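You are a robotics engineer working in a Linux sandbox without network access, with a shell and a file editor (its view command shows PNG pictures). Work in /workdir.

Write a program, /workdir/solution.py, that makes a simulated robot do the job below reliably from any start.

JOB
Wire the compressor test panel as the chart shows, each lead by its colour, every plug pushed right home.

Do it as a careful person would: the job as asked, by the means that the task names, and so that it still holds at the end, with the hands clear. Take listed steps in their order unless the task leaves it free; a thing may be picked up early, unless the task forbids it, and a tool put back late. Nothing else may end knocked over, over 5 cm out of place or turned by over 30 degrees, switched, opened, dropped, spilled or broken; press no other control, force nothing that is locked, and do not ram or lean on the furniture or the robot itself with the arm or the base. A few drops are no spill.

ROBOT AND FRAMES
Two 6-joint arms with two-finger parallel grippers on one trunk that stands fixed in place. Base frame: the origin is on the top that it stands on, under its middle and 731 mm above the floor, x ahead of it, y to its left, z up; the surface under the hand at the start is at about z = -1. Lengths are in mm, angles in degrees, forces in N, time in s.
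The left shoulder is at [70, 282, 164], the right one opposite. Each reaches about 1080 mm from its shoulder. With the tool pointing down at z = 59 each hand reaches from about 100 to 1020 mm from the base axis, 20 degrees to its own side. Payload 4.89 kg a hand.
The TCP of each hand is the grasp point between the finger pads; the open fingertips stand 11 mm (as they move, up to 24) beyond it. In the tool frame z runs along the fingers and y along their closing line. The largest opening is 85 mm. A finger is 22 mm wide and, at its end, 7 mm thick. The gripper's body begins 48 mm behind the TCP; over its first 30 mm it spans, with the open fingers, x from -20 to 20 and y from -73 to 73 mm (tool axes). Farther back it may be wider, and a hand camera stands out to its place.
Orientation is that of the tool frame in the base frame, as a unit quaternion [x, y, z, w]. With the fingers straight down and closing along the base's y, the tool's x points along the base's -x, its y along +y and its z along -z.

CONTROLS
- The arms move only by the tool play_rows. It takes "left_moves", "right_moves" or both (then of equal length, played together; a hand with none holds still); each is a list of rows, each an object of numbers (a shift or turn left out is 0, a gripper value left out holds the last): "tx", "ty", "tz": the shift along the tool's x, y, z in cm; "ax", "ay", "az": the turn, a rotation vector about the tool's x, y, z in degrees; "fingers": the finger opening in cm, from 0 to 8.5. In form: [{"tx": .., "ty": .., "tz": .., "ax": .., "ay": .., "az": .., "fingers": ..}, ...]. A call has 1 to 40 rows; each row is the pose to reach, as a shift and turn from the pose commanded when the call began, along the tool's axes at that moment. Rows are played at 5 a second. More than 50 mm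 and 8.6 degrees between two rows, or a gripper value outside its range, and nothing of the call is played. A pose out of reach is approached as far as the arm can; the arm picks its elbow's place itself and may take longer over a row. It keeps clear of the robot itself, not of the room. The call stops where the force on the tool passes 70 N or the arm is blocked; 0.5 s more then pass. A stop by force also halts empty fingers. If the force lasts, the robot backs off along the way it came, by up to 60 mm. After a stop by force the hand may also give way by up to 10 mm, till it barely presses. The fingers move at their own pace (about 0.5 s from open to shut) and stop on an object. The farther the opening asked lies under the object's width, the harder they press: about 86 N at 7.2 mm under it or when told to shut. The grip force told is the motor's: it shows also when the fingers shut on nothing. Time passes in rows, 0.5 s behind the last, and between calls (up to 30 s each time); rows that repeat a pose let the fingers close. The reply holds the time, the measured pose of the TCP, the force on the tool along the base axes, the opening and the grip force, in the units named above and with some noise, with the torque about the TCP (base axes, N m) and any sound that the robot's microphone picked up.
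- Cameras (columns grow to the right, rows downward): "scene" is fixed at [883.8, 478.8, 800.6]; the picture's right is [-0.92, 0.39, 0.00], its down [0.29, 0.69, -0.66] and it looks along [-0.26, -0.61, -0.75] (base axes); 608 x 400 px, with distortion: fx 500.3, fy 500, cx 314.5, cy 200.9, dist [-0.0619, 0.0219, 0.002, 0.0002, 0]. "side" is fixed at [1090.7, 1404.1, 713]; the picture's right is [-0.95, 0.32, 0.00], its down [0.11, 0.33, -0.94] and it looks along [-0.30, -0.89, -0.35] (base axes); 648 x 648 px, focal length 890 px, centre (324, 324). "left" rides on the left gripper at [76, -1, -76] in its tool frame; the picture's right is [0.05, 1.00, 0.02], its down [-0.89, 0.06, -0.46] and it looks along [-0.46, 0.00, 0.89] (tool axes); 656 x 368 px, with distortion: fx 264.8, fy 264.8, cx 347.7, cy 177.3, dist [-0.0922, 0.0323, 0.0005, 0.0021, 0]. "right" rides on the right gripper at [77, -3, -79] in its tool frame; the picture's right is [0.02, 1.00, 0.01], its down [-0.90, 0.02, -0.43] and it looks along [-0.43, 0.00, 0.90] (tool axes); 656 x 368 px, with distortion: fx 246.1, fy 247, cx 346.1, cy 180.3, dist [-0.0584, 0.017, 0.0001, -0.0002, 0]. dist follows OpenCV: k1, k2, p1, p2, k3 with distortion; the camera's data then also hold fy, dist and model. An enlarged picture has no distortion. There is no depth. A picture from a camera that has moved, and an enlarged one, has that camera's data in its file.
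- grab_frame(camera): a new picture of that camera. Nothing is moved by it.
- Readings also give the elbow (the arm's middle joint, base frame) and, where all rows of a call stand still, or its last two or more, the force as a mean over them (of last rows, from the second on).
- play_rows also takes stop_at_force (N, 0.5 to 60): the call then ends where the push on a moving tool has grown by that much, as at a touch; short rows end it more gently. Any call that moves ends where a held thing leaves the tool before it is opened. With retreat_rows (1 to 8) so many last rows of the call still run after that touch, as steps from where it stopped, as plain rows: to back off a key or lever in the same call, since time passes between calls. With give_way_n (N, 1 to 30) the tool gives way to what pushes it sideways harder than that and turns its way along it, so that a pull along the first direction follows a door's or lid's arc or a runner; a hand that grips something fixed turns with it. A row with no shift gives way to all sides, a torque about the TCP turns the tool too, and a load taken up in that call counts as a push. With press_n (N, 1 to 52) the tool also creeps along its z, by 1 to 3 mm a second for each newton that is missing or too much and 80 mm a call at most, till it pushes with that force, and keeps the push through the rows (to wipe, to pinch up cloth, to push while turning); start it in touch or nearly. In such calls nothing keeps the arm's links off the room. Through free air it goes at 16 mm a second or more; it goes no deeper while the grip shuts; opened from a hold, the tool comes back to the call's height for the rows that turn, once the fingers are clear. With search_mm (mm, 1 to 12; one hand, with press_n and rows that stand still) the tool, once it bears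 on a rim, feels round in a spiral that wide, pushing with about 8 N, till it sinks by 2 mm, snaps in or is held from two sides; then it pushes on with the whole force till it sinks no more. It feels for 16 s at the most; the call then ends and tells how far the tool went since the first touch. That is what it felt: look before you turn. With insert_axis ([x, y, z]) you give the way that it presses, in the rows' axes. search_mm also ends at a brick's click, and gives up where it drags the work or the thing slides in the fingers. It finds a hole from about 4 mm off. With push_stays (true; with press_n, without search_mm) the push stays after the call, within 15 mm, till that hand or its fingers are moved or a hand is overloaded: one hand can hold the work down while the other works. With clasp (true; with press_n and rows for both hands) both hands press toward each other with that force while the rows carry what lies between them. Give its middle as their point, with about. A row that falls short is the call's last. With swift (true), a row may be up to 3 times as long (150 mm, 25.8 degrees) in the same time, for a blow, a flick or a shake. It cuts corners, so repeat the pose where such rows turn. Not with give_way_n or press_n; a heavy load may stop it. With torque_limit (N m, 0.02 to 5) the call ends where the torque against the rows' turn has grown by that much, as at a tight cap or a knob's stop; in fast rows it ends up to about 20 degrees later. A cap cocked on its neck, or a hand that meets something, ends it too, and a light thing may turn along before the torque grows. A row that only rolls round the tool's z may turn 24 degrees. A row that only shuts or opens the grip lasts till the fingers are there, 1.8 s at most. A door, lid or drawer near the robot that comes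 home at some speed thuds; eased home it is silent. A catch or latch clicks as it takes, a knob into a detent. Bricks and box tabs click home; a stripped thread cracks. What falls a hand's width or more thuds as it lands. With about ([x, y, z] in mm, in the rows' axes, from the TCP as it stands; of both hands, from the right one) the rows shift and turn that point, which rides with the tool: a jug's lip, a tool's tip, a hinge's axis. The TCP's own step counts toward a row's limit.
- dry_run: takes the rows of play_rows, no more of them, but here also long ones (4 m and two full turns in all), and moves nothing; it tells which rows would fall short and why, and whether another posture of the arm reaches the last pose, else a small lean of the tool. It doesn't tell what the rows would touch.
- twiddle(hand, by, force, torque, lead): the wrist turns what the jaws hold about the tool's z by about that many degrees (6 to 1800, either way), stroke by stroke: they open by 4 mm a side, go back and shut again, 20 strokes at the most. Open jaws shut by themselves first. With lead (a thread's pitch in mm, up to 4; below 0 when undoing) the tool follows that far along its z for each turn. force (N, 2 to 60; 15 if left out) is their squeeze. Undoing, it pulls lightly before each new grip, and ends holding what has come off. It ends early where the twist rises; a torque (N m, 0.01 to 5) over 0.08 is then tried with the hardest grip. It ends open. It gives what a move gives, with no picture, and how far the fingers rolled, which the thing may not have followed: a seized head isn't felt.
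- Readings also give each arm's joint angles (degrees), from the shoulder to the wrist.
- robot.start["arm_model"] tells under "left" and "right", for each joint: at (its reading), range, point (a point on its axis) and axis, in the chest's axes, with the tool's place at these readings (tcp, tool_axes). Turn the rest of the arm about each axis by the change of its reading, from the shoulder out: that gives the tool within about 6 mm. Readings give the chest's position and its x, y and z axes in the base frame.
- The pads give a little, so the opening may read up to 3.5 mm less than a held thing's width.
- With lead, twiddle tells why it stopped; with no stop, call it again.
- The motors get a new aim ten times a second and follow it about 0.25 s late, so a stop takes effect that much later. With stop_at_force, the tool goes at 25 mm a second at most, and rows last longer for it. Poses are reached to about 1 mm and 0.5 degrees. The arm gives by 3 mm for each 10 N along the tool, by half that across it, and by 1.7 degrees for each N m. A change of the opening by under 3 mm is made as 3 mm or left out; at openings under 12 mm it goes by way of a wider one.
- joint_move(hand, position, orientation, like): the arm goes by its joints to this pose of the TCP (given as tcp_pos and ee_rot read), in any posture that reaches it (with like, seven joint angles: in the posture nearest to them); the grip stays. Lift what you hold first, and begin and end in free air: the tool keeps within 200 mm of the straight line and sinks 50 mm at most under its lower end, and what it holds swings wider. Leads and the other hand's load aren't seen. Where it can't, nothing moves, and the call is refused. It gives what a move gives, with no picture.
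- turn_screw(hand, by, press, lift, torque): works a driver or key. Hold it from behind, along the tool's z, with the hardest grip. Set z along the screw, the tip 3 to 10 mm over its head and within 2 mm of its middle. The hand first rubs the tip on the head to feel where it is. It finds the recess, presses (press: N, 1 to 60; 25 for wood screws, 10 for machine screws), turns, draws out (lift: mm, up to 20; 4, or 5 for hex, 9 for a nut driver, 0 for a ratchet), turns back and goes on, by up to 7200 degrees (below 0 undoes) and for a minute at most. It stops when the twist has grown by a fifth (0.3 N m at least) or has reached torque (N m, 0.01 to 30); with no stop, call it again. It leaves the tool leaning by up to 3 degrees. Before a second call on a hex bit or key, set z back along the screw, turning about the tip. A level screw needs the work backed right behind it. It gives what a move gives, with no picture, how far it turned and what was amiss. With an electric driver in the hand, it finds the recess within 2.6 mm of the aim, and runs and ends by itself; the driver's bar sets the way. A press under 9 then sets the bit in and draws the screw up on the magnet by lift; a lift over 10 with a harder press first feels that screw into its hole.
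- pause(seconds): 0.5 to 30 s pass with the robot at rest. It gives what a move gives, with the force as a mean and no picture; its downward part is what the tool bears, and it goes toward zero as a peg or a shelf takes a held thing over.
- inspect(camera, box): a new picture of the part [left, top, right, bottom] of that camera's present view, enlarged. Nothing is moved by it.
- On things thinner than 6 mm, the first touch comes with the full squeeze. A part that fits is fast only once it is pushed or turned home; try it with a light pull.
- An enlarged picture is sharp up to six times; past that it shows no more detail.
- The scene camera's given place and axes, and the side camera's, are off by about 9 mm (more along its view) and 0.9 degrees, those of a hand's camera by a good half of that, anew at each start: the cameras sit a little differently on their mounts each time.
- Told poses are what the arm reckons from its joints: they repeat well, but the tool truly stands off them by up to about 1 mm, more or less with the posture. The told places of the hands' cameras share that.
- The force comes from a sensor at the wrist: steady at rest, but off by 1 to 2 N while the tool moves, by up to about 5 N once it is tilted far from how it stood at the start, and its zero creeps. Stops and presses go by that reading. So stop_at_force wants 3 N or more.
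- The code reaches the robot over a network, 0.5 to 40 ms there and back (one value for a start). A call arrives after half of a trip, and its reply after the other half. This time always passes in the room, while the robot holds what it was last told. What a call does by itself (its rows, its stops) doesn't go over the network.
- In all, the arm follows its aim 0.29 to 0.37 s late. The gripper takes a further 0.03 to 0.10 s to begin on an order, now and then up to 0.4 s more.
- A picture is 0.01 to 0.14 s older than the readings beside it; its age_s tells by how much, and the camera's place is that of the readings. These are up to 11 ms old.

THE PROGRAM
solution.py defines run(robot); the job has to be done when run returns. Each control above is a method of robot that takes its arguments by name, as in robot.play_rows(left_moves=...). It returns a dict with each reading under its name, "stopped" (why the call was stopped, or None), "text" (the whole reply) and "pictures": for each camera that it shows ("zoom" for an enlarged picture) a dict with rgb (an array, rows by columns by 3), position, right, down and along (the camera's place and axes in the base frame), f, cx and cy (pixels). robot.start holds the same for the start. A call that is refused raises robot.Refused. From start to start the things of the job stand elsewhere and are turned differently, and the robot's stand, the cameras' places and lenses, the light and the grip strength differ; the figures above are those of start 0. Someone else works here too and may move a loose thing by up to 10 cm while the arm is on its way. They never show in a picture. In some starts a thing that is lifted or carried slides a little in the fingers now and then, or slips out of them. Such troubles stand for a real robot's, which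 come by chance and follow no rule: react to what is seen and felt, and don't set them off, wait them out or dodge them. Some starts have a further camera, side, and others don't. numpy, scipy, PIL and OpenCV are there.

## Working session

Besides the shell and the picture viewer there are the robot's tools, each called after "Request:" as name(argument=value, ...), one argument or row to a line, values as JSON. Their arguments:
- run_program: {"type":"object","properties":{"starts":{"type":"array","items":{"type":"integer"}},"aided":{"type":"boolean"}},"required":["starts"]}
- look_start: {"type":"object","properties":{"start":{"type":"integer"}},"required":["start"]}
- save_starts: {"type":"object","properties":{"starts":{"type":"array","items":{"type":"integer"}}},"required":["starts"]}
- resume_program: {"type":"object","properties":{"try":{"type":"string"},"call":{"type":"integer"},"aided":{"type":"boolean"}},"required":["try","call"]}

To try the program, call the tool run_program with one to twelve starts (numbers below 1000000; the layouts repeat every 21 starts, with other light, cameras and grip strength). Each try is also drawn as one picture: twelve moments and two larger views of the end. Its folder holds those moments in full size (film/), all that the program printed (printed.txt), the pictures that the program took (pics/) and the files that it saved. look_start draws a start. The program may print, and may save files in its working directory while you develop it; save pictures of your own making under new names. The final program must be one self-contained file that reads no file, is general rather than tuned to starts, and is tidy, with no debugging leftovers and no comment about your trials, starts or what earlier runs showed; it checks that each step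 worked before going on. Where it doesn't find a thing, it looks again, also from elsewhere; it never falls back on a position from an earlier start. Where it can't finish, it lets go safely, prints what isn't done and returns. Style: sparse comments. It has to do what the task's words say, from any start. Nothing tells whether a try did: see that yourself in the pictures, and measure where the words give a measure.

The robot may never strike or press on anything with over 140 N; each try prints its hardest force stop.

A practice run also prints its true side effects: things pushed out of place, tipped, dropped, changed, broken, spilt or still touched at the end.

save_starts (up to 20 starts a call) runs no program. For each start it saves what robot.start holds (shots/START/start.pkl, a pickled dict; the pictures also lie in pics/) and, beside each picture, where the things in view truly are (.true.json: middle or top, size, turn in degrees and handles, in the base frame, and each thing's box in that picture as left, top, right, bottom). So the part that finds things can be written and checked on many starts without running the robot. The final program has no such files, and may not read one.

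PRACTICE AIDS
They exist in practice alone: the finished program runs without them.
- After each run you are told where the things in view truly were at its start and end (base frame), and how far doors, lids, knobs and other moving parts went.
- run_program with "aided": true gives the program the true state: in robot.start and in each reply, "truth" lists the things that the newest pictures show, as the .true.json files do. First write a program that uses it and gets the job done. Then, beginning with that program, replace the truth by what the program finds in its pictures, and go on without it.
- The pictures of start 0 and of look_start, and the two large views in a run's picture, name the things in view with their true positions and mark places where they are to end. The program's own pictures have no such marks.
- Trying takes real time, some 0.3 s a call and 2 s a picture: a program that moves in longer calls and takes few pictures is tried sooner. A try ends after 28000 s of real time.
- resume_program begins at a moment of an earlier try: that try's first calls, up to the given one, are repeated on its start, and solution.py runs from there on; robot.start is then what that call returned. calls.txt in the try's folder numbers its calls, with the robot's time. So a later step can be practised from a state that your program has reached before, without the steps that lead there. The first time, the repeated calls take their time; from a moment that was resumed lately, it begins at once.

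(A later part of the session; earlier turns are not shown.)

```bash
cd /workdir && cat src/50_plugs.py src/60_setup.py
```

```text
# ---------------------------------------------------------------- the plugs

BODY, PIN, GIRTH, CORD = 22.5, 7.8, 10.0, 2.9
OPPONENT = np.array([[0.33, 0.34, 0.33], [1.1, -1.1, 0], [0.35, 0.35, -0.7]], np.float32)
HUES = {"red": (0.93, 0.37, 0.36), "yellow": (0.0, 1.0, 0.22), "blue": (-0.45, -0.9, 0.21)}


class Outline:
    """Mirrored strokes, as points along the plug's axis, across it and away from the eye."""

    def __init__(self, *strokes):
        strokes = [np.multiply(stroke, (1, side, 1)) for stroke in strokes for side in (-1, 1)]
        self.ends = np.concatenate([np.repeat(stroke, 2, 0)[1:-1] for stroke in strokes])
        self.parts = np.repeat(range(len(strokes)), [len(stroke) - 1 for stroke in strokes])

    def seen(self, project, eye, centres, ways, scale):
        """Middles and doubled directions of the pieces in a picture, for each plug."""
        sight = eye - centres
        across = unit(np.cross(ways, sight))
        behind = np.cross(ways, across) * np.sign(np.sum(ways * sight, -1, keepdims=True))
        ends = project(centres[:, None] + self.ends * scale @ np.stack([ways, across, behind], 1))
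        x, y = unit(ends[:, 1::2] - ends[:, ::2]).transpose(2, 0, 1)
        return (ends[:, 1::2] + ends[:, ::2]) / 2, np.stack([x * x - y * y, 2 * x * y], -1)


def arc(along, radius, angles):
    return [(along, radius * np.cos(a), radius * np.sin(a)) for a in np.radians(angles)]


def flank(start, end, pieces):
    return np.linspace((*start, 0), (*end, 0), pieces + 1)


PLUG_ENDS = (arc(18.95, 1.25, (90, 35)) + [(17.1, 2.1, 0)], flank((17.1, 2.1), (12.5, 2.1), 2),
             arc(11.25, 5.1, (62, 45, 22)), arc(-10.9, 4.8, (-20, -36, -48)), flank((-12, 3.2), (-17.8, 2.25), 3))
LYING = Outline(*PLUG_ENDS, flank((10.8, 5.1), (-10.4, 5.1), 8), flank((-18.5, CORD / 2), (-26, CORD / 2), 3))
PLUG_NOSE = (flank((11.25, 5.1), (7.5, 5.1), 2), arc(11.25, 5.1, (-20, -40, -58, -75, -90)), arc(11.25, 2.1, (-30, -90)))
HELD, SILHOUETTE = Outline(*PLUG_ENDS, *PLUG_NOSE), Outline(*PLUG_ENDS, PLUG_NOSE[0])
CABLE = Outline(flank((4, CORD / 2), (-4, CORD / 2), 4))


class Plug:
    """Middle of the plug's body, the way its pin points and how well it was seen."""

    def __init__(self, colour, centre, way, score=0.0):
        self.colour, self.centre, self.way, self.score = colour, centre, way, score

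    def at(self, along):
        return self.centre + np.multiply.outer(along, self.way)


def sharp_edges(rgb, sigma):
    """Direction of sharp edges as a doubled angle, about 1 long; soft shadows count for little."""
    fine = blur(cv2.transform(np.log(rgb + 30), OPPONENT), sigma)
    band = fine - 0.9 * blur(fine, 2.5 * sigma)
    gx, gy = (cv2.Sobel(band, -1, dx, 1 - dx, scale=sigma / 8) for dx in (1, 0))
    xx, yy, xy = (cv2.transform(a * b, np.ones((1, 3))) for a, b in ((gx, gx), (gy, gy), (gx, gy)))
    energy = xx + yy
    level = 0.6 * energy + 0.8 * blur(energy, 2.2 * sigma) + 5 * np.median(energy[::4, ::4]) + 2e-5
    return np.dstack([(yy - xx) / level, -2 * xy / level])


class View:
    """A picture made ready for matching plugs near a point."""

    def __init__(self, picture, point, scale):
        self.picture, self.scale, self.eye = picture, scale, picture.pose()[0]
        self.density = picture.focal[0] / norm(self.eye - point)
        self.sharp = sharp_edges(picture.rgb, max(0.8, 0.25 * self.density))
        self.soft = 1.5 * blur(self.sharp, 0.8 * self.density)
        self.busy = np.clip(4 * norm(self.soft) - 0.8, 0, 1)

    def pieces(self, centres, ways, soft=False, outline=LYING):
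        pixels, directions = outline.seen(self.picture.project, self.eye, centres, ways, self.scale)
        found = cv2.remap(self.soft if soft else self.sharp, pixels.astype(np.float32), None, cv2.INTER_LINEAR)
        return np.einsum("nki,nki->nk", found, directions)

    def likeness(self, plug, outline=LYING):
        """High only where all parts of the outline show."""
        pieces = self.pieces(plug.centre[None], plug.way[None], False, outline)[0]
        found = np.bincount(outline.parts, pieces) / np.bincount(outline.parts)
        return np.sqrt(np.clip(found, 0, 0.8))[outline.parts].mean() ** 2 / 0.8

    def shows(self, point):
        return self.picture.sample(point[None, None])[1].all()

    def search(self, middle, half, step=1.2, least=0.25):
        """Likely plugs that lie level within half of the middle."""
        size, rim = 2 * int((half + 36) / step) + 1, int(36 / step)
        rgb, seen = self.picture.sample(grid(middle, OUT * step / 2, ACROSS * step / 2, 2 * size, 2 * size),
                                        blur(self.picture.rgb, 0.2 * step * self.density))
        if seen.mean() < 0.1:
            return []
        edges = cv2.resize(blur(sharp_edges(rgb, 0.8) * seen[..., None], 0.8), (size, size),
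                           interpolation=cv2.INTER_AREA)

        def flatten(points):
            rays = points - self.eye
            return ((self.eye - middle) + rays * (middle[2] - self.eye[2]) / rays[..., 2:])[..., :2] / step + rim

        ways = turn(np.outer(np.arange(0, 360, 7.5), UP)) @ OUT
        scores = []
        for pixels, directions in zip(*LYING.seen(flatten, self.eye, middle + 0 * ways, ways, self.scale)):
            template = np.zeros((2 * rim + 1, 2 * rim + 1, 2), np.float32)
            np.add.at(template, tuple(np.clip(np.rint(pixels), 0, 2 * rim).astype(int).T[::-1]), directions)
            scores.append(cv2.matchTemplate(edges, template, cv2.TM_CCORR) / len(pixels))
        best = np.max(scores, 0)
        peaks = np.argwhere((best > least) & (best == cv2.dilate(best, np.ones((9, 9)))))
        return [Plug(None, middle + (np.array([u, v, 0]) - (size // 2 - rim) * (1 - UP)) * step,
                     ways[np.argmax([s[v, u] for s in scores])], best[v, u]) for v, u in peaks]

    def tint(self, plug):
        """Strip by strip across the body: its hues, its brightness, and how it differs from the ground."""
        across = unit(np.cross(plug.way, self.eye - plug.centre)) * self.scale
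        body, ground = (np.log(self.picture.sample(points)[0] + 30) @ OPPONENT.T for points in
                        (grid(plug.centre, 0.9 * across, plug.way * self.scale, 11, 19),
                         grid(plug.centre, 3 * across, 3 * plug.way, 17, 21)))
        body, ground = np.median(body, 0), np.median(ground, (0, 1))
        return np.c_[body[:, 1:] @ np.array(list(HUES.values())).T[:2], body[:, 0] - 0.5 * ground[0] - 2.8,
                     norm((body - ground) * [0.12, 1, 1])]


def name_colour(tint):
    """The colour of a plug with this tint, and the share of its width that has it."""
    hues, brightness, contrast = tint[:, :3], tint[:, 3], tint[:, 4]
    # Bright plugs keep their hue only at the rims; dark ones take on the hue of their neighbours.
    strength = np.sort(hues + 0.2 * np.minimum(brightness, 0)[:, None], 0)[-2:].mean(0)
    colour = list(HUES)[strength.argmax()]
    bright = np.clip(0.5 + 6 * brightness, 0, 1)
    if strength.max() > HUES[colour][2]:
        return colour, np.clip(hues[:, strength.argmax()] / HUES[colour][2] * 2.3 - 1, bright, 1).mean()
    if np.median(brightness) > 0:
        return "white", bright.mean()
    return "black", np.clip(contrast / 0.07 - 0.3, 0, 1).mean()


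def judge(plug, views):
    """The plug with its colour and score, from the views that show it."""
    likeness = np.array([view.likeness(plug) for view in views])
    colour, filled = name_colour(np.average([view.tint(plug) for view in views], 0, likeness ** 4 + 1e-9))
    score = (0.75 * likeness.max() + 0.25 * likeness.mean()) * min(0.3 + 0.8 * filled, 1)
    return Plug(colour, plug.centre, plug.way, score)


def agreement(views, centres, ways, soft=False, outline=LYING):
    return sum(np.maximum(view.pieces(centres, ways, soft, outline).mean(1), 0) ** 2 for view in views)


def climb(score, start, spread, rounds, count=160):
    """The values near start with the highest score, by sampling ever closer to the best."""
    random, best = np.random.default_rng(0), np.array(start, float)
    shape = np.diag(spread)
    for _ in range(rounds):
        trials = np.r_[[best], best + random.normal(size=(count, len(shape))) @ shape]
        scores = score(trials)
        order = np.argsort(-scores)
        shape = np.r_[0.35 * shape[-24:], (trials[order[:12]] - trials[order[:4]].mean(0)) / 3.5]
        best = trials[order[0]]
    return best, scores.max()


def lowered(rig, point):
    """Middle of a plug that lies on the ground under the point."""
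    return np.r_[point[:2], rig.ground(point) + GIRTH / 2 * rig.panel.scale]


def lying_at(rig, x, y):
    return lowered(rig, rig.panel.at([x, y, 0]))


def fit_plug(guess, source, views, rig):
    """The plug that source shows at guess, placed by all views; it most likely lies flat."""
    views = [view for view in views if view is source or view.shows(guess.centre)]
    ray = (source.eye - guess.centre) / (source.eye - guess.centre)[2]
    across = np.cross(UP, guess.way)
    rest = (lowered(rig, guess.centre) - guess.centre)[2]

    def plugs(v, facing):
        return (guess.centre + v[:, :3] @ [guess.way, across, ray],
                facing * unit(guess.way + v[:, 3:] @ [across, ray]))

    def score(v, soft=False, facing=1):
        doubt = ((v[:, 2] - rest) / 5) ** 2 + (v[:, 4] / 0.2) ** 2
        return agreement(views, *plugs(v, facing), soft) - 0.1 * doubt / (1 + doubt) - 0.0005 * doubt

    trials = np.array([(0, 0, rest + rise, 0, tilt) for rise in np.arange(-12, 44, 1.5)
                       for tilt in np.arange(-0.6, 0.61, 0.15)])
    rough, _ = climb(lambda v: score(v, True), trials[score(trials, True).argmax()], (1.2, 0.8, 1.5, 0.06, 0.1), 3)
    fits = [(*climb(lambda v: score(v, False, facing), rough, (0.6, 0.3, 0.7, 0.025, 0.06), 4), facing)
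            for facing in (1, -1)]
    values, _, facing = max(fits, key=lambda fit: fit[1])
    centres, ways = plugs(values[None], facing)
    return judge(Plug(None, centres[0], ways[0]), views)


def overlap(a, b):
    along = np.linspace(-13, 13, 7)
    return norm(a.at(along)[:, None] - b.at(1.5 * along)).min() < 8


def find_plugs(views, rig, known):
    """Loose plugs in front of the panel, best seen first, leaving out the known ones."""
    guesses = [(guess, view) for view in views for x in (50, 190) for y in range(-380, 461, 140)
               for guess in view.search(lying_at(rig, x, y), 80)]
    for guess, view in guesses:
        guess.score *= 0.6 + name_colour(view.tint(guess))[1]
    plugs = []
    for guess, view in sorted(guesses, key=lambda pair: -pair[0].score):
        ray = unit(guess.centre - view.eye)
        hidden = panel_distance(guess.centre - np.outer(np.arange(0, 150, 8), ray), rig.panel).min() == 0
        if not hidden and len(plugs) < 30 and all(norm(np.cross(plug.centre - view.eye, ray)) > 4 + 14 * plug.score
                                                  for plug in plugs + known):
            plugs.append(fit_plug(guess, view, views, rig))
    kept = []
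    for plug in sorted(plugs, key=lambda plug: -plug.score):
        if plug.score > 0.36 and not any(overlap(plug, other) for other in kept + known):
            kept.append(plug)
    return kept


def close_plug(views, rig, plug):
    """The plug as close views show it, or None."""
    found = []
    for view, middle in zip(views, (lowered(rig, plug.centre), plug.centre)):
        guesses = sorted(view.search(middle, 25, 1.0), key=lambda guess: -guess.score)
        found += [fit_plug(guess, view, views, rig) for guess in [plug] + guesses[:3]]
    log('  close', [(p.colour, round(float(p.score), 2), int(norm(p.centre - plug.centre))) for p in found if p.score > 0.4])  #D
    return max((p for p in found if p.colour == plug.colour and p.score > 0.45), default=None,
               key=lambda p: p.score - norm((p.centre - plug.centre)[:2]) / 50)


def trace_cable(views, plug, scale):
    """Short pieces of the cable behind a plug, each described like a plug."""
    pieces, end, way = [], plug.at(-18 * scale), plug.way
    bends = np.array(list(itertools.product(np.arange(-0.6, 0.61, 0.05), np.arange(-0.3, 0.31, 0.1))))
    for _ in range(6):
        ways = unit(way + bends @ [np.cross(UP, way), UP])
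        way = ways[np.argmax(agreement(views, end - 4.5 * ways, ways, False, CABLE) - bends ** 2 @ [0.6, 2])]
        pieces.append(Plug(plug.colour, end - 4.5 * way, unit(way * [1, 1, 0])))
        end = end - 9 * way
    return pieces


def occupied(views, points):
    """Near 1 where every view that shows a point has an edge there."""
    samples = [view.picture.sample(points, view.busy) for view in views]
    least = np.min([np.where(seen, busy, np.inf) for busy, seen in samples], 0)
    return np.where(np.isfinite(least), least, 0)


def seated_plug(views, panel, socket):
    """What the views show of a plug in this socket, and the gap between its body and the face."""
    def plugs(v):
        ways = unit(np.c_[-np.ones(len(v)), v[:, 3:]])
        noses = v[:, :3] + ACROSS * SOCKET_Y[socket] * panel.scale
        return panel.at(noses - ways * BODY * panel.scale / 2), ways @ panel.axes.T

    def score(v):
        return agreement(views, *plugs(v)) - 0.01 * np.sum((v / (6, 0.7, 0.4, 0.06, 0.06)) ** 2, 1)

    trials = np.array([(gap, y, 0, 0, 0) for gap in np.arange(-1, 10, 0.4) for y in (-0.7, 0, 0.7)])
    views = [view for view in views if view.shows(plugs(trials)[0][0])] or views
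    values, _ = climb(score, trials[score(trials).argmax()], (0.7, 0.4, 0.3, 0.03, 0.03), 4)
    centres, ways = plugs(values[None])
    return judge(Plug(None, centres[0], ways[0]), views), values[0]


def held_plug(view, pose, held):
    """The plug between the fingers, in the tool's frame, as the hand's own camera sees it."""
    axes = tool_axes(pose)
    sight = unit((view.eye - pose[:3]) @ axes - held.centre)
    normal = np.cross(held.way, ACROSS)

    def plugs(v):
        return (held.centre + v[:, :3] @ [np.cross(ACROSS, sight), ACROSS, sight],
                unit(held.way + v[:, 3:] @ [ACROSS, normal]))

    def score(v, soft=False):
        centres, ways = plugs(v)
        doubt = np.sum((v / (8, 1.5, 4, 0.06, 0.5)) ** 2, 1)
        return agreement([view], pose[:3] + centres @ axes.T, ways @ axes.T, soft, HELD) - 0.02 * doubt

    trials = np.array([(x, y, 0, 0, tilt) for x in np.arange(-12, 12.1, 0.75) for y in np.arange(-1.8, 1.9, 0.6)
                       for tilt in np.arange(-0.6, 0.61, 0.1)])
    rough = score(trials, True)
    starts = {rough.argmax(), np.argmax(rough - trials[:, 4] ** 2 - (trials[:, 0] / 15) ** 2)}
    values, _ = max((climb(score, trials[k], (0.6, 0.4, 1.5, 0.02, 0.06), 7) for k in starts), key=lambda fit: fit[1])
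    centres, ways = plugs(values[None])
    seen = Plug(None, pose[:3] + axes @ centres[0], axes @ ways[0])
    likeness = max(view.likeness(seen, outline) for outline in (HELD, SILHOUETTE))
    unsure_depth = values[2] * 9 / (9 + values[2] ** 2 + values[0] ** 2)
    centre = centres[0] - unsure_depth * sight
    return Plug(held.colour, centre * [1, 0, 1], unit(ways[0] * [1, 0, 1]), likeness)


# ------------------------------------------------------- getting bearings

PANEL_DOUBT = np.array([30, 30, 15, 10, 0.1])
CHART_DOUBT = np.array([40, 40, 15, 10, 0.008])
MOUNT_DOUBT = np.array([4, 4, 4, 0.5, 0.5, 0.5])
OVERHEAD = ((70, 110, 290), (75, 60, -35), 0)
ASIDE = ((70, 260, 190), (-10, 90, 20), -65)
FACING = ((170, 170, 170), (-20, 80, 20), -155)
READING = ((110, 150, 250), (-240, 40, 130), -160)
INKS = np.array([(-1, 0, -0.2), (-0.7, 1, 0.9), (-0.1, 0, 0.9), (-0.6, -0.9, -1), (0.3, 0, -0.2)])


def chart_corners(chart):
    return chart.drawn([ACROSS * y + CHART_DOWN * v for y in (-220, 220) for v in (-5, 150)])


def panel_corners(panel, low, high):
    return panel.drawn([(x, y, z) for x, z in ((-40, PANEL_TOP), (5, -12)) for y in (low, high)])


def locate_chart(pictures, panel):
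    guesses = [Frame(panel.at([x, 0, 215]), panel.yaw + yaw)
               for x in range(-420, -140, 25) for yaw in range(-24, 25, 6)]
    _, chart = max((sweep(p, CHART_LABELS, guesses, 2.5, (220, 35)) for p in pictures),
                   key=lambda match: match[0])
    fits = [fit_frame([p], CHART_LABELS, chart, CHART_DOUBT, (22, 8)) for p in pictures]
    chart, agreeing = max(fits, key=lambda fit: fit[1])
    return chart if agreeing >= 6 else None


def locate_panel(pictures, guess, scales):
    guesses = [Frame(guess.origin, guess.yaw + yaw, scale)
               for yaw in np.arange(-15, 15.1, 1.5) for scale in scales]
    score, panel = max((sweep(p, PANEL_LABELS, guesses, 1.3, (110, 100)) for p in pictures),
                       key=lambda match: match[0])
    return panel if score > 0.25 else None


def wire_ink(picture, frame, terminal):
    """Colour of the wire under a terminal's dot against the paper; None if it is hidden."""
    middle = frame.drawn(ACROSS * SOCKET_Y[terminal] * CHART_PITCH + CHART_DOWN * 127)
    patch, seen = picture.sample(grid(middle, frame.axes @ ACROSS, frame.axes @ CHART_DOWN, 25, 45))
    profile = np.median(patch[-18:-4], 0)
    paper = np.linspace(profile[:4].mean(0), profile[-4:].mean(0), 25) + 1
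    inks = profile / paper
    column = 8 + int(np.argmax(np.convolve(norm(inks - 1), np.ones(5), "same")[8:17]))
    dot = patch[3:11, column - 2:column + 3].mean((1, 2)).min() / paper.mean()
    even = norm(inks[np.abs(np.arange(25) - column) > 5] - 1).max() < 0.25
    return inks[column - 1:column + 2].mean(0) if seen.all() and even and dot < 0.8 else None


def read_chart(pictures, chart):
    """The colour of the wire that leaves each terminal, or None if unsure."""
    fits = [fit_frame([picture], CHART_LABELS, chart, CHART_DOUBT, (22, 6)) for picture in pictures]
    wiring = []
    for terminal in range(len(TERMINALS)):
        inks = [wire_ink(picture, frame, terminal)
                for picture, (frame, agreeing) in zip(pictures, fits) if agreeing >= 6]
        tints = np.array([OPPONENT @ np.log(ink + 0.01) for ink in inks if ink is not None])
        if not len(tints):
            return None
        tint = np.average(tints, 0, norm(tints))
        wiring.append(COLOURS[norm(np.tanh(tint / [0.5, 0.3, 0.15]) - INKS).argmin()])
    return wiring if all(wiring.count(colour) in (0, 2) for colour in COLOURS) else None


def calibrate(rig, panel_views, chart_views):
    """Fit the panel, the chart and the cameras' mounts to pictures from several sides."""
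    cameras = list(rig.fix)
    prior = np.r_[rig.panel.vector(), rig.chart.vector(), np.zeros(6 * len(cameras))]
    doubt = np.concatenate([PANEL_DOUBT, CHART_DOUBT]
                           + [MOUNT_DOUBT * (1 if camera in HANDS else 2) for camera in cameras])
    for marks, reach in ((PANEL_LABELS, 14), (PANEL_LABELS + SOCKETS, 5)):
        seen = [(0, sightings(p, marks, rig.panel, reach * (1 if p.camera in HANDS else 2)))
                for p in panel_views]
        seen += [(1, sightings(p, CHART_LABELS, rig.chart, 2.5 * reach)) for p in chart_views]

        def residuals(v):
            frames, fix = (Frame.of(v[:5]), Frame.of(v[5:10])), dict(zip(cameras, v[10:].reshape(-1, 6)))
            return np.concatenate([misses(s, frames[k], fix[s[0].camera]) / (0.4, 1.2)[k] for k, s in seen]
                                  + [(v - prior) / doubt])

        start = np.concatenate([rig.panel.vector(), rig.chart.vector(), *rig.fix.values()])
        fit = least_squares(residuals, start, loss="soft_l1", x_scale=doubt, max_nfev=40)
        rig.panel, rig.chart = Frame.of(fit.x[:5]), Frame.of(fit.x[5:10])
        for camera, fix in zip(cameras, fit.x[10:].reshape(-1, 6)):
            rig.fix[camera][:] = fix
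    errors = {hand: np.concatenate([misses(s, rig.panel) for k, s in seen if not k and s[0].camera == hand])
              for hand in HANDS}
    return all(np.sum(norm(e.reshape(-1, 2)) < 1.5) >= max(12, 0.35 * len(e)) for e in errors.values())


def take_posts(rig, post, outward=None):
    """Bring both cameras near (eye, target, yaw), given in the panel's frame for the left one."""
    chosen = {}
    shifts = np.array(list(itertools.product((0, -40, -80, -130, -180, 50), (0, -40, 40, 90, -90),
                                             (0, 50, 100), (0, 25, -25))))
    for hand in ("right", "left"):
        mirror = np.array([1, SIDE[hand], 1])
        (eye, target), yaw = post[:2] + ACROSS * (outward[hand] if outward else 0), post[2]
        poses = rig.camera_poses(hand, rig.panel.at((eye + shifts[:, :3]) * mirror),
                                 rig.panel.at((target + shifts[:, :3] * ACROSS / 2) * mirror),
                                 rig.panel.yaw + SIDE[hand] * (yaw + shifts[:, 3]))
        best, _ = rig.choose(hand, poses, norm(shifts * [0.2, 0.2, 0.2, 1.5]), chosen.values(), -10, 30)
        if best is None:
            raise Failed(f"no place to look from for the {hand} hand")
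        chosen[hand] = poses[best]
    rig.travel({hand: [pose] for hand, pose in chosen.items()}, dict.fromkeys(HANDS, 0), rest=2)


def draw_back(rig):
    """Lift both hands toward their shoulders, which tips the arms away from the work."""
    rows = {}
    for hand in HANDS:
        pose = rig.aim[hand]
        out = pose[:2] - rig.arms[hand].base[:2]
        rise = max(380 - pose[2], 50)
        back = unit(out) * np.clip(norm(out) - 420, 0, 150)
        rows[hand] = stepped(pose, [pose + np.r_[-back * 0.4, rise * 0.8, 0, 0, 0],
                                    pose + np.r_[-back, rise, 0, 0, 0]])
    rig.play(rows)


def first_bearings(rig):
    """Rough places of the panel and the chart, from the fixed cameras; returns the chart's pictures."""
    pictures = [rig.first["scene"]]
    for last_try in (False, True):
        rig.panel = find_board(pictures)
        if rig.panel:
            guess = Frame(rig.panel.at([-270, 0, 215]), rig.panel.yaw, 1.5)
            views = [rig.shoot(camera, chart_corners(guess)) for camera in rig.fixed_cameras]
            rig.chart = locate_chart(views, rig.panel)
            if rig.chart:
                return views
        if last_try:
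            raise Failed("the panel and its chart were not found")
        draw_back(rig)
        pictures = [rig.shoot(camera) for camera in rig.first]


def get_bearings(rig):
    """Find the panel and the chart exactly, calibrate the cameras and read the chart."""
    chart_views = first_bearings(rig)
    log('rough', rig.panel.vector(), rig.chart.vector())  #D
    for _ in range(2):
        panel_views = []
        for post in (OVERHEAD, ASIDE, FACING):
            take_posts(rig, post)
            if post is OVERHEAD:
                rig.panel = locate_panel([rig.shoot(hand) for hand in HANDS], rig.panel,
                                         np.arange(1.0, 1.36, 0.025)) or rig.panel
            panel_views += [rig.shoot(hand, panel_corners(rig.panel, *SIDE[hand] * np.array(span)))
                            for hand in HANDS for span in ((15, 175), (-100, 40))]
        take_posts(rig, READING)
        panel_views.append(rig.shoot("scene", panel_corners(rig.panel, -200, 200)))
        fresh = [rig.shoot(camera, chart_corners(rig.chart)) for camera in ("scene", *HANDS)]
        rig.chart = locate_chart(fresh, rig.panel) or rig.chart
        dump('setup', cal=panel_views, cp=chart_views + fresh, panel=rig.panel.vector(), chart=rig.chart.vector())  #D
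        calibrated = calibrate(rig, panel_views, fresh)
        wiring = read_chart(chart_views + fresh, rig.chart)
        log('cal', calibrated, rig.panel.vector(), rig.chart.vector(), wiring)  #D
        if calibrated and wiring:
            rig.board = Frame(rig.panel.at([BOARD_MIDDLE, 0, PANEL_FOOT * rig.panel.scale]), rig.panel.yaw)
            return wiring
    raise Failed("the chart could not be read" if calibrated else "the panel could not be measured")
```

```bash
cd /workdir && cat src/70_work.py src/75_plan.py
```

```text
# ------------------------------------------------------ poses for the work

PITCHES = (0, 8, -6, 16, -12, 24, -20, 32)
ROUGH_PITCHES = (-30, -40, 42)
DEPTH = 5.0
STANDOFF = 5.0
TRANSIT = 400.0
TOUCHDOWN = np.array([(30, 0, TRANSIT), (30, 0, 330), (130, 0, 270), (130, 0, 160)])


def in_hand(scale, pitch):
    """Where a plug sits in the tool's frame when the hand is pitched toward its cable."""
    sin, cos = np.sin(np.radians(pitch)), np.cos(np.radians(pitch))
    way = np.array([cos, 0, sin])
    tip = (DEPTH - 11 * abs(sin)) / cos
    nose = 11 * cos + tip * sin + max(8 - pitch / 4, 4.5) if pitch >= 0 else 19 - pitch / 2.7
    ahead = nose - BODY * scale / 2 if pitch in PITCHES else 8 * np.sign(-pitch)
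    return Plug(None, UP * (FINGERTIP - tip) + way * ahead, way)


def firmly(held, scale):
    """Whether enough of the plug's body lies between the pads for a push."""
    x, _, z = held.at(np.linspace(-0.5, 0.5, 21) * BODY * scale).T
    return np.mean((np.abs(x) < 11) & (z < FINGERTIP)) > 0.25


def raised(pose, height):
    return pose + [0, 0, height, 0, 0, 0]


def outward(panel, poses, by):
    return poses + np.r_[panel.axes @ OUT * by, 0, 0, 0]


def shifted(pose, along_tool):
    return pose + np.r_[tool_axes(pose) @ along_tool, 0, 0, 0]


def rocked(pose, pivot, angle):
    """The pose turned about the closing line through a point of the tool."""
    axes = tool_axes(pose) @ rot("y", angle)
    return pose_of(shifted(pose, pivot)[:3] - axes @ pivot, axes)


def slope(way):
    return np.degrees(np.arcsin(way[2]))


def laid(rig, x, y, yaw=0):
    return Plug(None, lying_at(rig, x, y), rig.panel.axes @ rot("z", yaw) @ -OUT)


def seat(panel, socket):
    return Plug(None, panel.drawn([BODY / 2, SOCKET_Y[socket], 0]), -panel.axes @ OUT, 0.6)


def grasp_pose(plug, held, twist=0.0, roll=0.0, aside=0.0):
    """Tool poses that have the plug where held says, but for a twist, a roll and a shift aside."""
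    heading = np.degrees(np.arctan2(-plug.way[1], -plug.way[0]))
    twist, roll, aside = (values[..., None] for values in np.broadcast_arrays(twist, roll, aside))
    axes = turn((heading + twist) * UP) @ turn(roll * OUT) @ DOWN @ rot("y", slope(plug.way) + slope(held.way))
    return pose_of(plug.centre - np.einsum("...ij,...j", axes, held.centre - ACROSS * aside), axes)


def socket_pose(panel, socket, held, gap, roll):
    """Tool pose with the held plug in line with the socket, its body gap short of the face."""
    axes = panel.axes @ rot("x", roll) @ DOWN @ rot("y", slope(held.way))
    centre = panel.at([gap + BODY * panel.scale / 2, SOCKET_Y[socket] * panel.scale, 0])
    return pose_of(centre - axes @ held.centre, axes)


def ready_pose(panel, socket, held, roll):
    return shifted(socket_pose(panel, socket, held, 20, roll), -34 * UP)


def backing_poses(panel, socket):
    """Poses with the shut fingers against the panel's back behind the socket, and their costs."""
    roll, pitch, yaw, aside = np.array(list(itertools.product(
        range(-60, 61, 10), range(-32, 17, 8), range(-120, 121, 30), range(-24, 25, 8)))).T
    axes = turn(np.c_[roll, pitch, 0 * yaw]) @ turn(np.outer(yaw, UP)) @ DOWN
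    outline = finger_outline(0)
    fingers, links = (outline[part] @ axes.transpose(0, 2, 1) for part in (outline[:, 2] > -12, outline[:, 2] < -12))
    places = np.outer(3 - FINGERTIP * axes[:, 2, 2], UP)
    foremost = np.where((fingers + places[:, None])[..., 2] < PANEL_TOP * panel.scale + 2, fingers[..., 0], -np.inf)
    touching = foremost > foremost.max(1, keepdims=True) - 1
    places[:, 1] = (SOCKET_Y[socket] + aside) * panel.scale - np.average(fingers[..., 1], 1, touching)
    block = np.abs(BLOCK_Y - SOCKET_Y[socket]).argmin()
    places[:, 0] = -BLOCK_DEPTH[block] * panel.scale - foremost.max(1)
    fits = ((np.abs(SOCKET_Y[socket] + aside - BLOCK_Y[block]) < BLOCK_HALF[block] - 6)
            & (panel_distance(panel.at(places[:, None] + links), panel).min(1) > 1.5))
    costs = (0.1 * aside ** 2 + 2e-4 * aside ** 4 + 0.03 * (roll ** 2 + pitch ** 2) + 2 * np.maximum(pitch, 0)
             + 40 * axes[:, 0, 1] ** 2)
    return pose_of(panel.at(places), panel.axes @ axes)[fits], costs[fits]


def way_behind(panel, back):
    """Waypoints from over the panel down to just behind it."""
    return [outward(panel, raised(back, z), x) for x, z in ((8, 55), (-STANDOFF, 35), (-STANDOFF, 15), (-STANDOFF, 0))]


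def fingers_at(pose, opening):
    return pose[:3] + finger_outline(opening) @ tool_axes(pose).T


def finger_room(panel, socket, held, roll):
    """How far the fingers are from the panel once the plug is home."""
    return panel_distance(fingers_at(socket_pose(panel, socket, held, 0, roll), GIRTH * panel.scale), panel).min()


def plan_push(rig, hand, socket, held, neighbours=(), failed=()):
    """Cost, the pushing hand's roll and the other hand's pose behind the panel for a socket."""
    panel, best = rig.panel, (np.inf, None, None)
    poses, costs = backing_poses(panel, socket)
    for pose in failed:
        costs += 300 * np.maximum(1 - norm((poses - pose) * [0.5, 0.5, 0.5, 0.5, 1, 1]) / 25, 0)
    for roll in -SIDE[hand] * np.array([10, 0, 20, 30, 40, -10]):
        push = [socket_pose(panel, socket, held, gap, roll) for gap in (-2, 18)]
        push.append(ready_pose(panel, socket, held, roll))
        fingers = panel.local(fingers_at(push[0], GIRTH * panel.scale + 4))[:, 1:] / panel.scale
        squeeze = sum(max(7 - norm(fingers - [SOCKET_Y[k], 0]).min(), 0) for k in neighbours)
        own = (0.06 * roll ** 2 + 12 * squeeze ** 2 + crowding(rig.room(hand, push).min(), 4)
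               + crowding(10 * finger_room(panel, socket, held, roll), 5))
        if own < best[0]:
            index, cost = rig.choose(OTHER[hand], outward(panel, poses, -STANDOFF), costs,
                                     outward(panel, push, -STANDOFF), 3, 4, best[0] - own, rise=35)
            if index is not None:
                best = (own + cost, roll, poses[index])
    return best


class Clutter:
    """What lies in the way of fingers that come down: known plugs, and edges in the views."""

    def __init__(self, views, heights, plugs, scale):
        self.views, self.heights = views, np.array(heights)
        along, radii = np.array([(17, 2), (14, 2), (8, 5.3), (4, 5), (0, 5), (-4, 5), (-8, 5.3),
                                 (-14, 3), (-18, 2), (-22, 1.5), (-26, 1.5)]).T * scale
        self.balls = np.reshape([plug.at(along) for plug in plugs], (-1, 3))
        self.radii = np.tile(radii, len(plugs))

    def cost(self, pose, opening):
        soles = finger_soles(opening)
        points = pose[:3] + soles @ tool_axes(pose).T
        near = norm(self.balls - pose[:3]) < 80
        offsets = points[:, None] - self.balls[near]
        offsets[..., 2] = np.maximum(offsets[..., 2], 0)
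        sunk = np.max(self.radii[near] + 2 - norm(offsets), initial=0)
        caught = np.all(np.abs((self.balls[near] - pose[:3]) @ tool_axes(pose)) < (12, opening / 2, 30), 1).any()
        columns = points[soles[:, 2] > 10, None] + self.heights[:, None] * UP
        return 14 * sunk ** 2 + 300 * caught + 3 * occupied(self.views, columns).max(1).sum()


def plan_grasp(rig, hand, thing, girth, pitch, clutter, failed, bound):
    """Cost, pose and opening of the freest grasp with this pitch, or None if it costs over bound."""
    turns = np.array(list(itertools.product(range(-40, 41, 10), (0, -8, 8))))
    gaps = np.array(list(itertools.product((4, 2.6, 1.5), repeat=2)))
    options, best = [], None
    for back in (0, 4, -3):
        held = in_hand(rig.panel.scale, pitch)
        held.centre = held.at(back)
        poses = grasp_pose(thing, held, turns[:, :1], turns[:, 1:], (gaps[:, 1] - gaps[:, 0]) / 2)
        room = np.minimum(rig.room(hand, poses[:, 0]), rig.room(hand, raised(poses[:, 0], 45)))
        costs = 8 * abs(back) + np.abs(turns) @ [1.2, 9] + 0.03 * turns[:, 0] ** 2 + crowding(room, 3)
        costs = costs[:, None] + np.sum(40 / gaps ** 2, 1)
        for pose in failed:
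            costs += 250 * np.maximum(1 - norm((poses - pose) * [1, 1, 1, 0.3, 0.3, 0.3]) / 25, 0)
        openings = girth * rig.panel.scale + 22 * np.tan(np.radians(np.abs(turns[:, :1]))) + gaps.sum(1)
        options += zip(costs.ravel(), poses.reshape(-1, 6), openings.ravel())
    for cost, pose, opening in sorted(options, key=lambda option: option[0])[:150]:
        if cost >= bound:
            break
        soles = pose[:3] + finger_soles(opening) @ tool_axes(pose).T
        lift = max(np.max(rig.ground(soles, 2.5) - soles[:, 2]) + 0.5, 0)
        pose = raised(pose, lift)
        cost += 2 * crowding(8 * panel_distance(fingers_at(pose, opening), rig.panel).min(), 8)
        cost += 15 * lift ** 2 if lift < 3 else np.inf
        if cost < bound and (cost := cost + clutter.cost(pose, opening)) < bound:
            best, bound = (cost, pose, opening), cost - 5
    return best


def hover_poses(rig, hand, plug, grasp):
    """Two poses to look at the plug from: a little aside, and nearly straight above it."""
    options = np.array(list(itertools.product((-55, -25), (0, 55, -55), (-105, -140), *[range(-36, 37, 12)] * 2)))
    poses = np.c_[0 * options[:, :3], np.full(len(options), grasp[3]), options[:, 3:]]
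    poses[:, :3] = plug.centre + np.einsum("nij,nj->ni", tool_axes(poses), options[:, :3])
    eyes = poses[:, :3] + tool_axes(poses) @ rig.mount[hand][0]
    costs = (options[:, :3] @ [1, 0, -1] + 0.1 * norm(options[:, 3:]) ** 2
             + np.maximum(40 - rig.panel.local(eyes)[:, 0], 0))
    above, _ = rig.choose(hand, poses, costs + 2 * np.abs(options[:, 1]), least=3)
    if above is None:
        raise Failed(f"no place to look at a {plug.colour} plug from")
    baseline = 200 * norm(np.cross(unit(eyes - plug.centre), unit(eyes[above] - plug.centre)))
    aside, _ = rig.choose(hand, poses, costs + 3 * np.abs(baseline - 55), least=3)
    return poses[aside], poses[above]


def carrying_poses(rig, hand, points):
    """Poses that dangle a lead over points (x, y, height), leaning as the reach needs, and their costs."""
    leans = np.array(list(itertools.product(range(-45, 46, 15), (0, -15, -30))))
    axes = rig.panel.axes @ turn(leans[:, 1:] * ACROSS) @ turn(leans[:, :1] * OUT) @ DOWN
    offsets = pose_of((DEPTH - FINGERTIP) * axes[:, :, 2] + 0.7 * leans[:, 1:] * UP, axes)
    poses = np.concatenate([offsets + np.r_[lying_at(rig, x, y) + UP * z, 0, 0, 0] for x, y, z in points])
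    room = np.minimum(rig.room(hand, poses), rig.room(hand, raised(poses, 20)))
    costs = crowding(room, 6).reshape(len(points), -1) + leans ** 2 @ [0.02, 0.08]
    return poses.reshape(*costs.shape, 6)[range(len(points)), costs.argmin(1)], costs.min(1)


def waiting_pose(rig, hand, goal, others):
    """A pose near goal that is clear of all the other hand's poses."""
    side, level = SIDE[hand], rig.panel.origin[2]
    poses = np.array([(x, side * y, level + z, *goal[3:] * [1, share, share]) for x, y, z, share in
                      itertools.product(range(200, 561, 60), range(-120, 601, 45), (145, 225, 325), (0, 1))])
    over_work = np.abs(rig.panel.local(poses[:, :3])[:, 1]) < 400
    poses = np.r_[[goal], poses[over_work | (poses[:, 2] > level + 300)]]
    index, _ = rig.choose(hand, poses, 0.3 * norm(poses - goal), others, 4, 15)
    if index is None:
        raise Failed(f"no place to wait for the {hand} hand")
    return poses[index]


def elbow_room(rig, hand, poses):
    """Clearance of each pose from the other arm, once that is out of the way."""
    other = OTHER[hand]
    waits = np.array([(x, SIDE[other] * y, rig.panel.origin[2] + 325, 0, 0, 0)
                      for x in (260, 500) for y in (150, 375, 600)])
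    return np.max([rig.apart(hand, poses, wait) for wait in waits[np.argsort(-rig.room(other, waits))[:4]]], 0) - 15


# ------------------------------------------------------- order of the work
# A lead is lifted clear by one plug, and its other plug is landed in a free lane: a strip
# in front of the panel, named by its y. Leads that a wired loop would cover are parked first.

Move = namedtuple("Move", "cost colour hand socket landing place")
LANES = np.arange(-380.0, 461.0, 10.0)
NEVER = 5000.0


def nearness(ys, span, margin):
    """1 within the span, falling to 0 at the margin outside it."""
    return np.clip(1 - np.maximum(min(span) - ys, ys - max(span)) / margin, 0, 1)


class Planner:
    def __init__(self, rig, wiring):
        panel, held = rig.panel, in_hand(rig.panel.scale, 0)
        self.panel, self.ys = panel, SOCKET_Y * panel.scale
        self.sockets = {colour: [k for k, wire in enumerate(wiring) if wire == colour] for colour in COLOURS}
        spots = np.array([lying_at(rig, 95, y) for y in LANES])
        bases = np.min([norm((spots - arm.base)[:, :2]) for arm in rig.arms.values()], 0)
        self.ground = 140 * nearness(rig.off_board(spots), (-5, 20), 25) + 12 * np.maximum(195 - bases, 0)
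        self.push, self.lay, self.take, self.land = {}, {}, {}, {}
        for hand in HANDS:
            grasps = np.array([[grasp_pose(laid(rig, x, y + dy, yaw), held) for y in LANES]
                               for x, dy, yaw in ((80, 0, 0), *itertools.product((70, 115), (-25, 25), (-40, 40)))])
            rooms = np.array([np.minimum(rig.room(hand, poses), elbow_room(rig, hand, poses)) for poses in grasps])
            poses, costs = carrying_poses(rig, hand, np.concatenate([TOUCHDOWN + y * ACROSS for y in LANES]))
            costs += crowding(elbow_room(rig, hand, poses), 6)
            self.land[hand] = np.minimum(costs.reshape(len(LANES), -1).max(1), NEVER)
            self.lay[hand] = np.minimum(crowding(rooms[0], 6), NEVER)
            self.take[hand] = 500 * np.mean(rooms < 3, 0)
            self.push[hand] = np.minimum([plan_push(rig, hand, k, held)[0] for k in range(len(wiring))], NEVER)

    def span(self, colour):
        return self.ys[self.sockets[colour]]

    def blocked(self, colour, loops, leads):
        return (self.ground + sum(800 * nearness(LANES, self.span(other), 85) ** 2 for other in loops)
                + sum(300 * nearness(LANES, ys, 60) ** 2 for other, ys in leads.items() if other != colour))

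    def beside(self, first, second):
        """How ill each lane suits a plug that is bound for second while its mate is in first."""
        away = (LANES - self.ys[first]) * np.sign(second - first)
        return (400 * nearness(away, (-20, 20), 55) + 60 * (away < 0) + 0.2 * np.abs(away)
                + 0.1 * np.maximum(np.abs(away) - 230, 0) ** 2
                + np.min([self.take[hand] + self.lay[hand] / 10 + self.push[hand][second] for hand in HANDS], 0))

    def wirings(self, colour, blocked):
        moves = []
        for first, second in itertools.permutations(self.sockets[colour]):
            suits = blocked + self.beside(first, second)
            for hand in HANDS:
                costs = suits + self.land[hand] + self.push[hand][first]
                moves.append(Move(costs.min(), colour, hand, first, *[LANES[costs.argmin()]] * 2))
        return moves

    def parkings(self, colour, blocked):
        later = np.min([self.lay[hand] + self.take[hand] / 4 + self.push[hand][self.sockets[colour]].min()
                        for hand in HANDS], 0)
        moves = []
        for hand, step in itertools.product(HANDS, (-50, 50)):
            costs = (300 + self.lay[hand] + later - later.min() + blocked - 0.1 * np.abs(LANES)
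                     + np.interp(LANES + step, LANES, self.land[hand] + blocked, NEVER, NEVER))
            moves.append(Move(costs.min(), colour, hand, None, LANES[costs.argmin()] + step, LANES[costs.argmin()]))
        return moves

    def finishings(self, colour, socket, loops, leads):
        """Ways to go on with a lead that has one plug in."""
        first, = set(self.sockets[colour]) - {socket}
        suits, moves = self.blocked(colour, loops, leads) + self.beside(first, socket), []
        for hand in HANDS:
            costs = suits + self.lay[hand]
            moves += [Move(self.push[hand][socket], colour, hand, socket, None, LANES[costs.argmin()]),
                      Move(300 + costs.min(), colour, hand, None, None, LANES[costs.argmin()])]
        return moves

    def rehearse(self, order, loops, leads):
        """The choice of moves at each step when the leads are wired in this order, with the step's cost."""
        def cheapest(moves):
            takes = {hand: np.interp(leads[moves[0].colour], LANES, self.take[hand]).min() for hand in HANDS}
            return min((move._replace(cost=move.cost + takes[move.hand]) for move in moves), key=lambda m: m.cost)

        leads = dict(leads)
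        for index, colour in enumerate(order):
            for later in range(len(order) - 1, index, -1):
                other = order[later]
                if nearness(leads[other], self.span(colour), 30).any():
                    moves = self.parkings(other, self.blocked(other, (*loops, *order[:later]), leads))
                    move = cheapest(moves)
                    leads[other] = np.array([move.place, move.landing])
                    yield move.cost, moves
            blocked = self.blocked(colour, (*loops, *order[:index]), leads)
            moves = self.wirings(colour, blocked)
            least = min(move.cost for move in moves)
            moves += [move._replace(cost=move.cost + least) for move in self.parkings(colour, blocked)]
            yield cheapest(moves).cost, moves
            del leads[colour]

    def openings(self, loops, leads, misses):
        """The ways to begin the best order of work."""
        best = (np.inf, [])
        for order in itertools.permutations(leads):
            total, first = 0, None
            for cost, moves in self.rehearse(order, loops, leads):
                total += cost if first else cost + 150 * misses[moves[0].colour] ** 2
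                first = first or moves
                if total >= best[0]:
                    break
            else:
                best = (total, first)
                self.last = (total, order)  #D
        return best[1]
```

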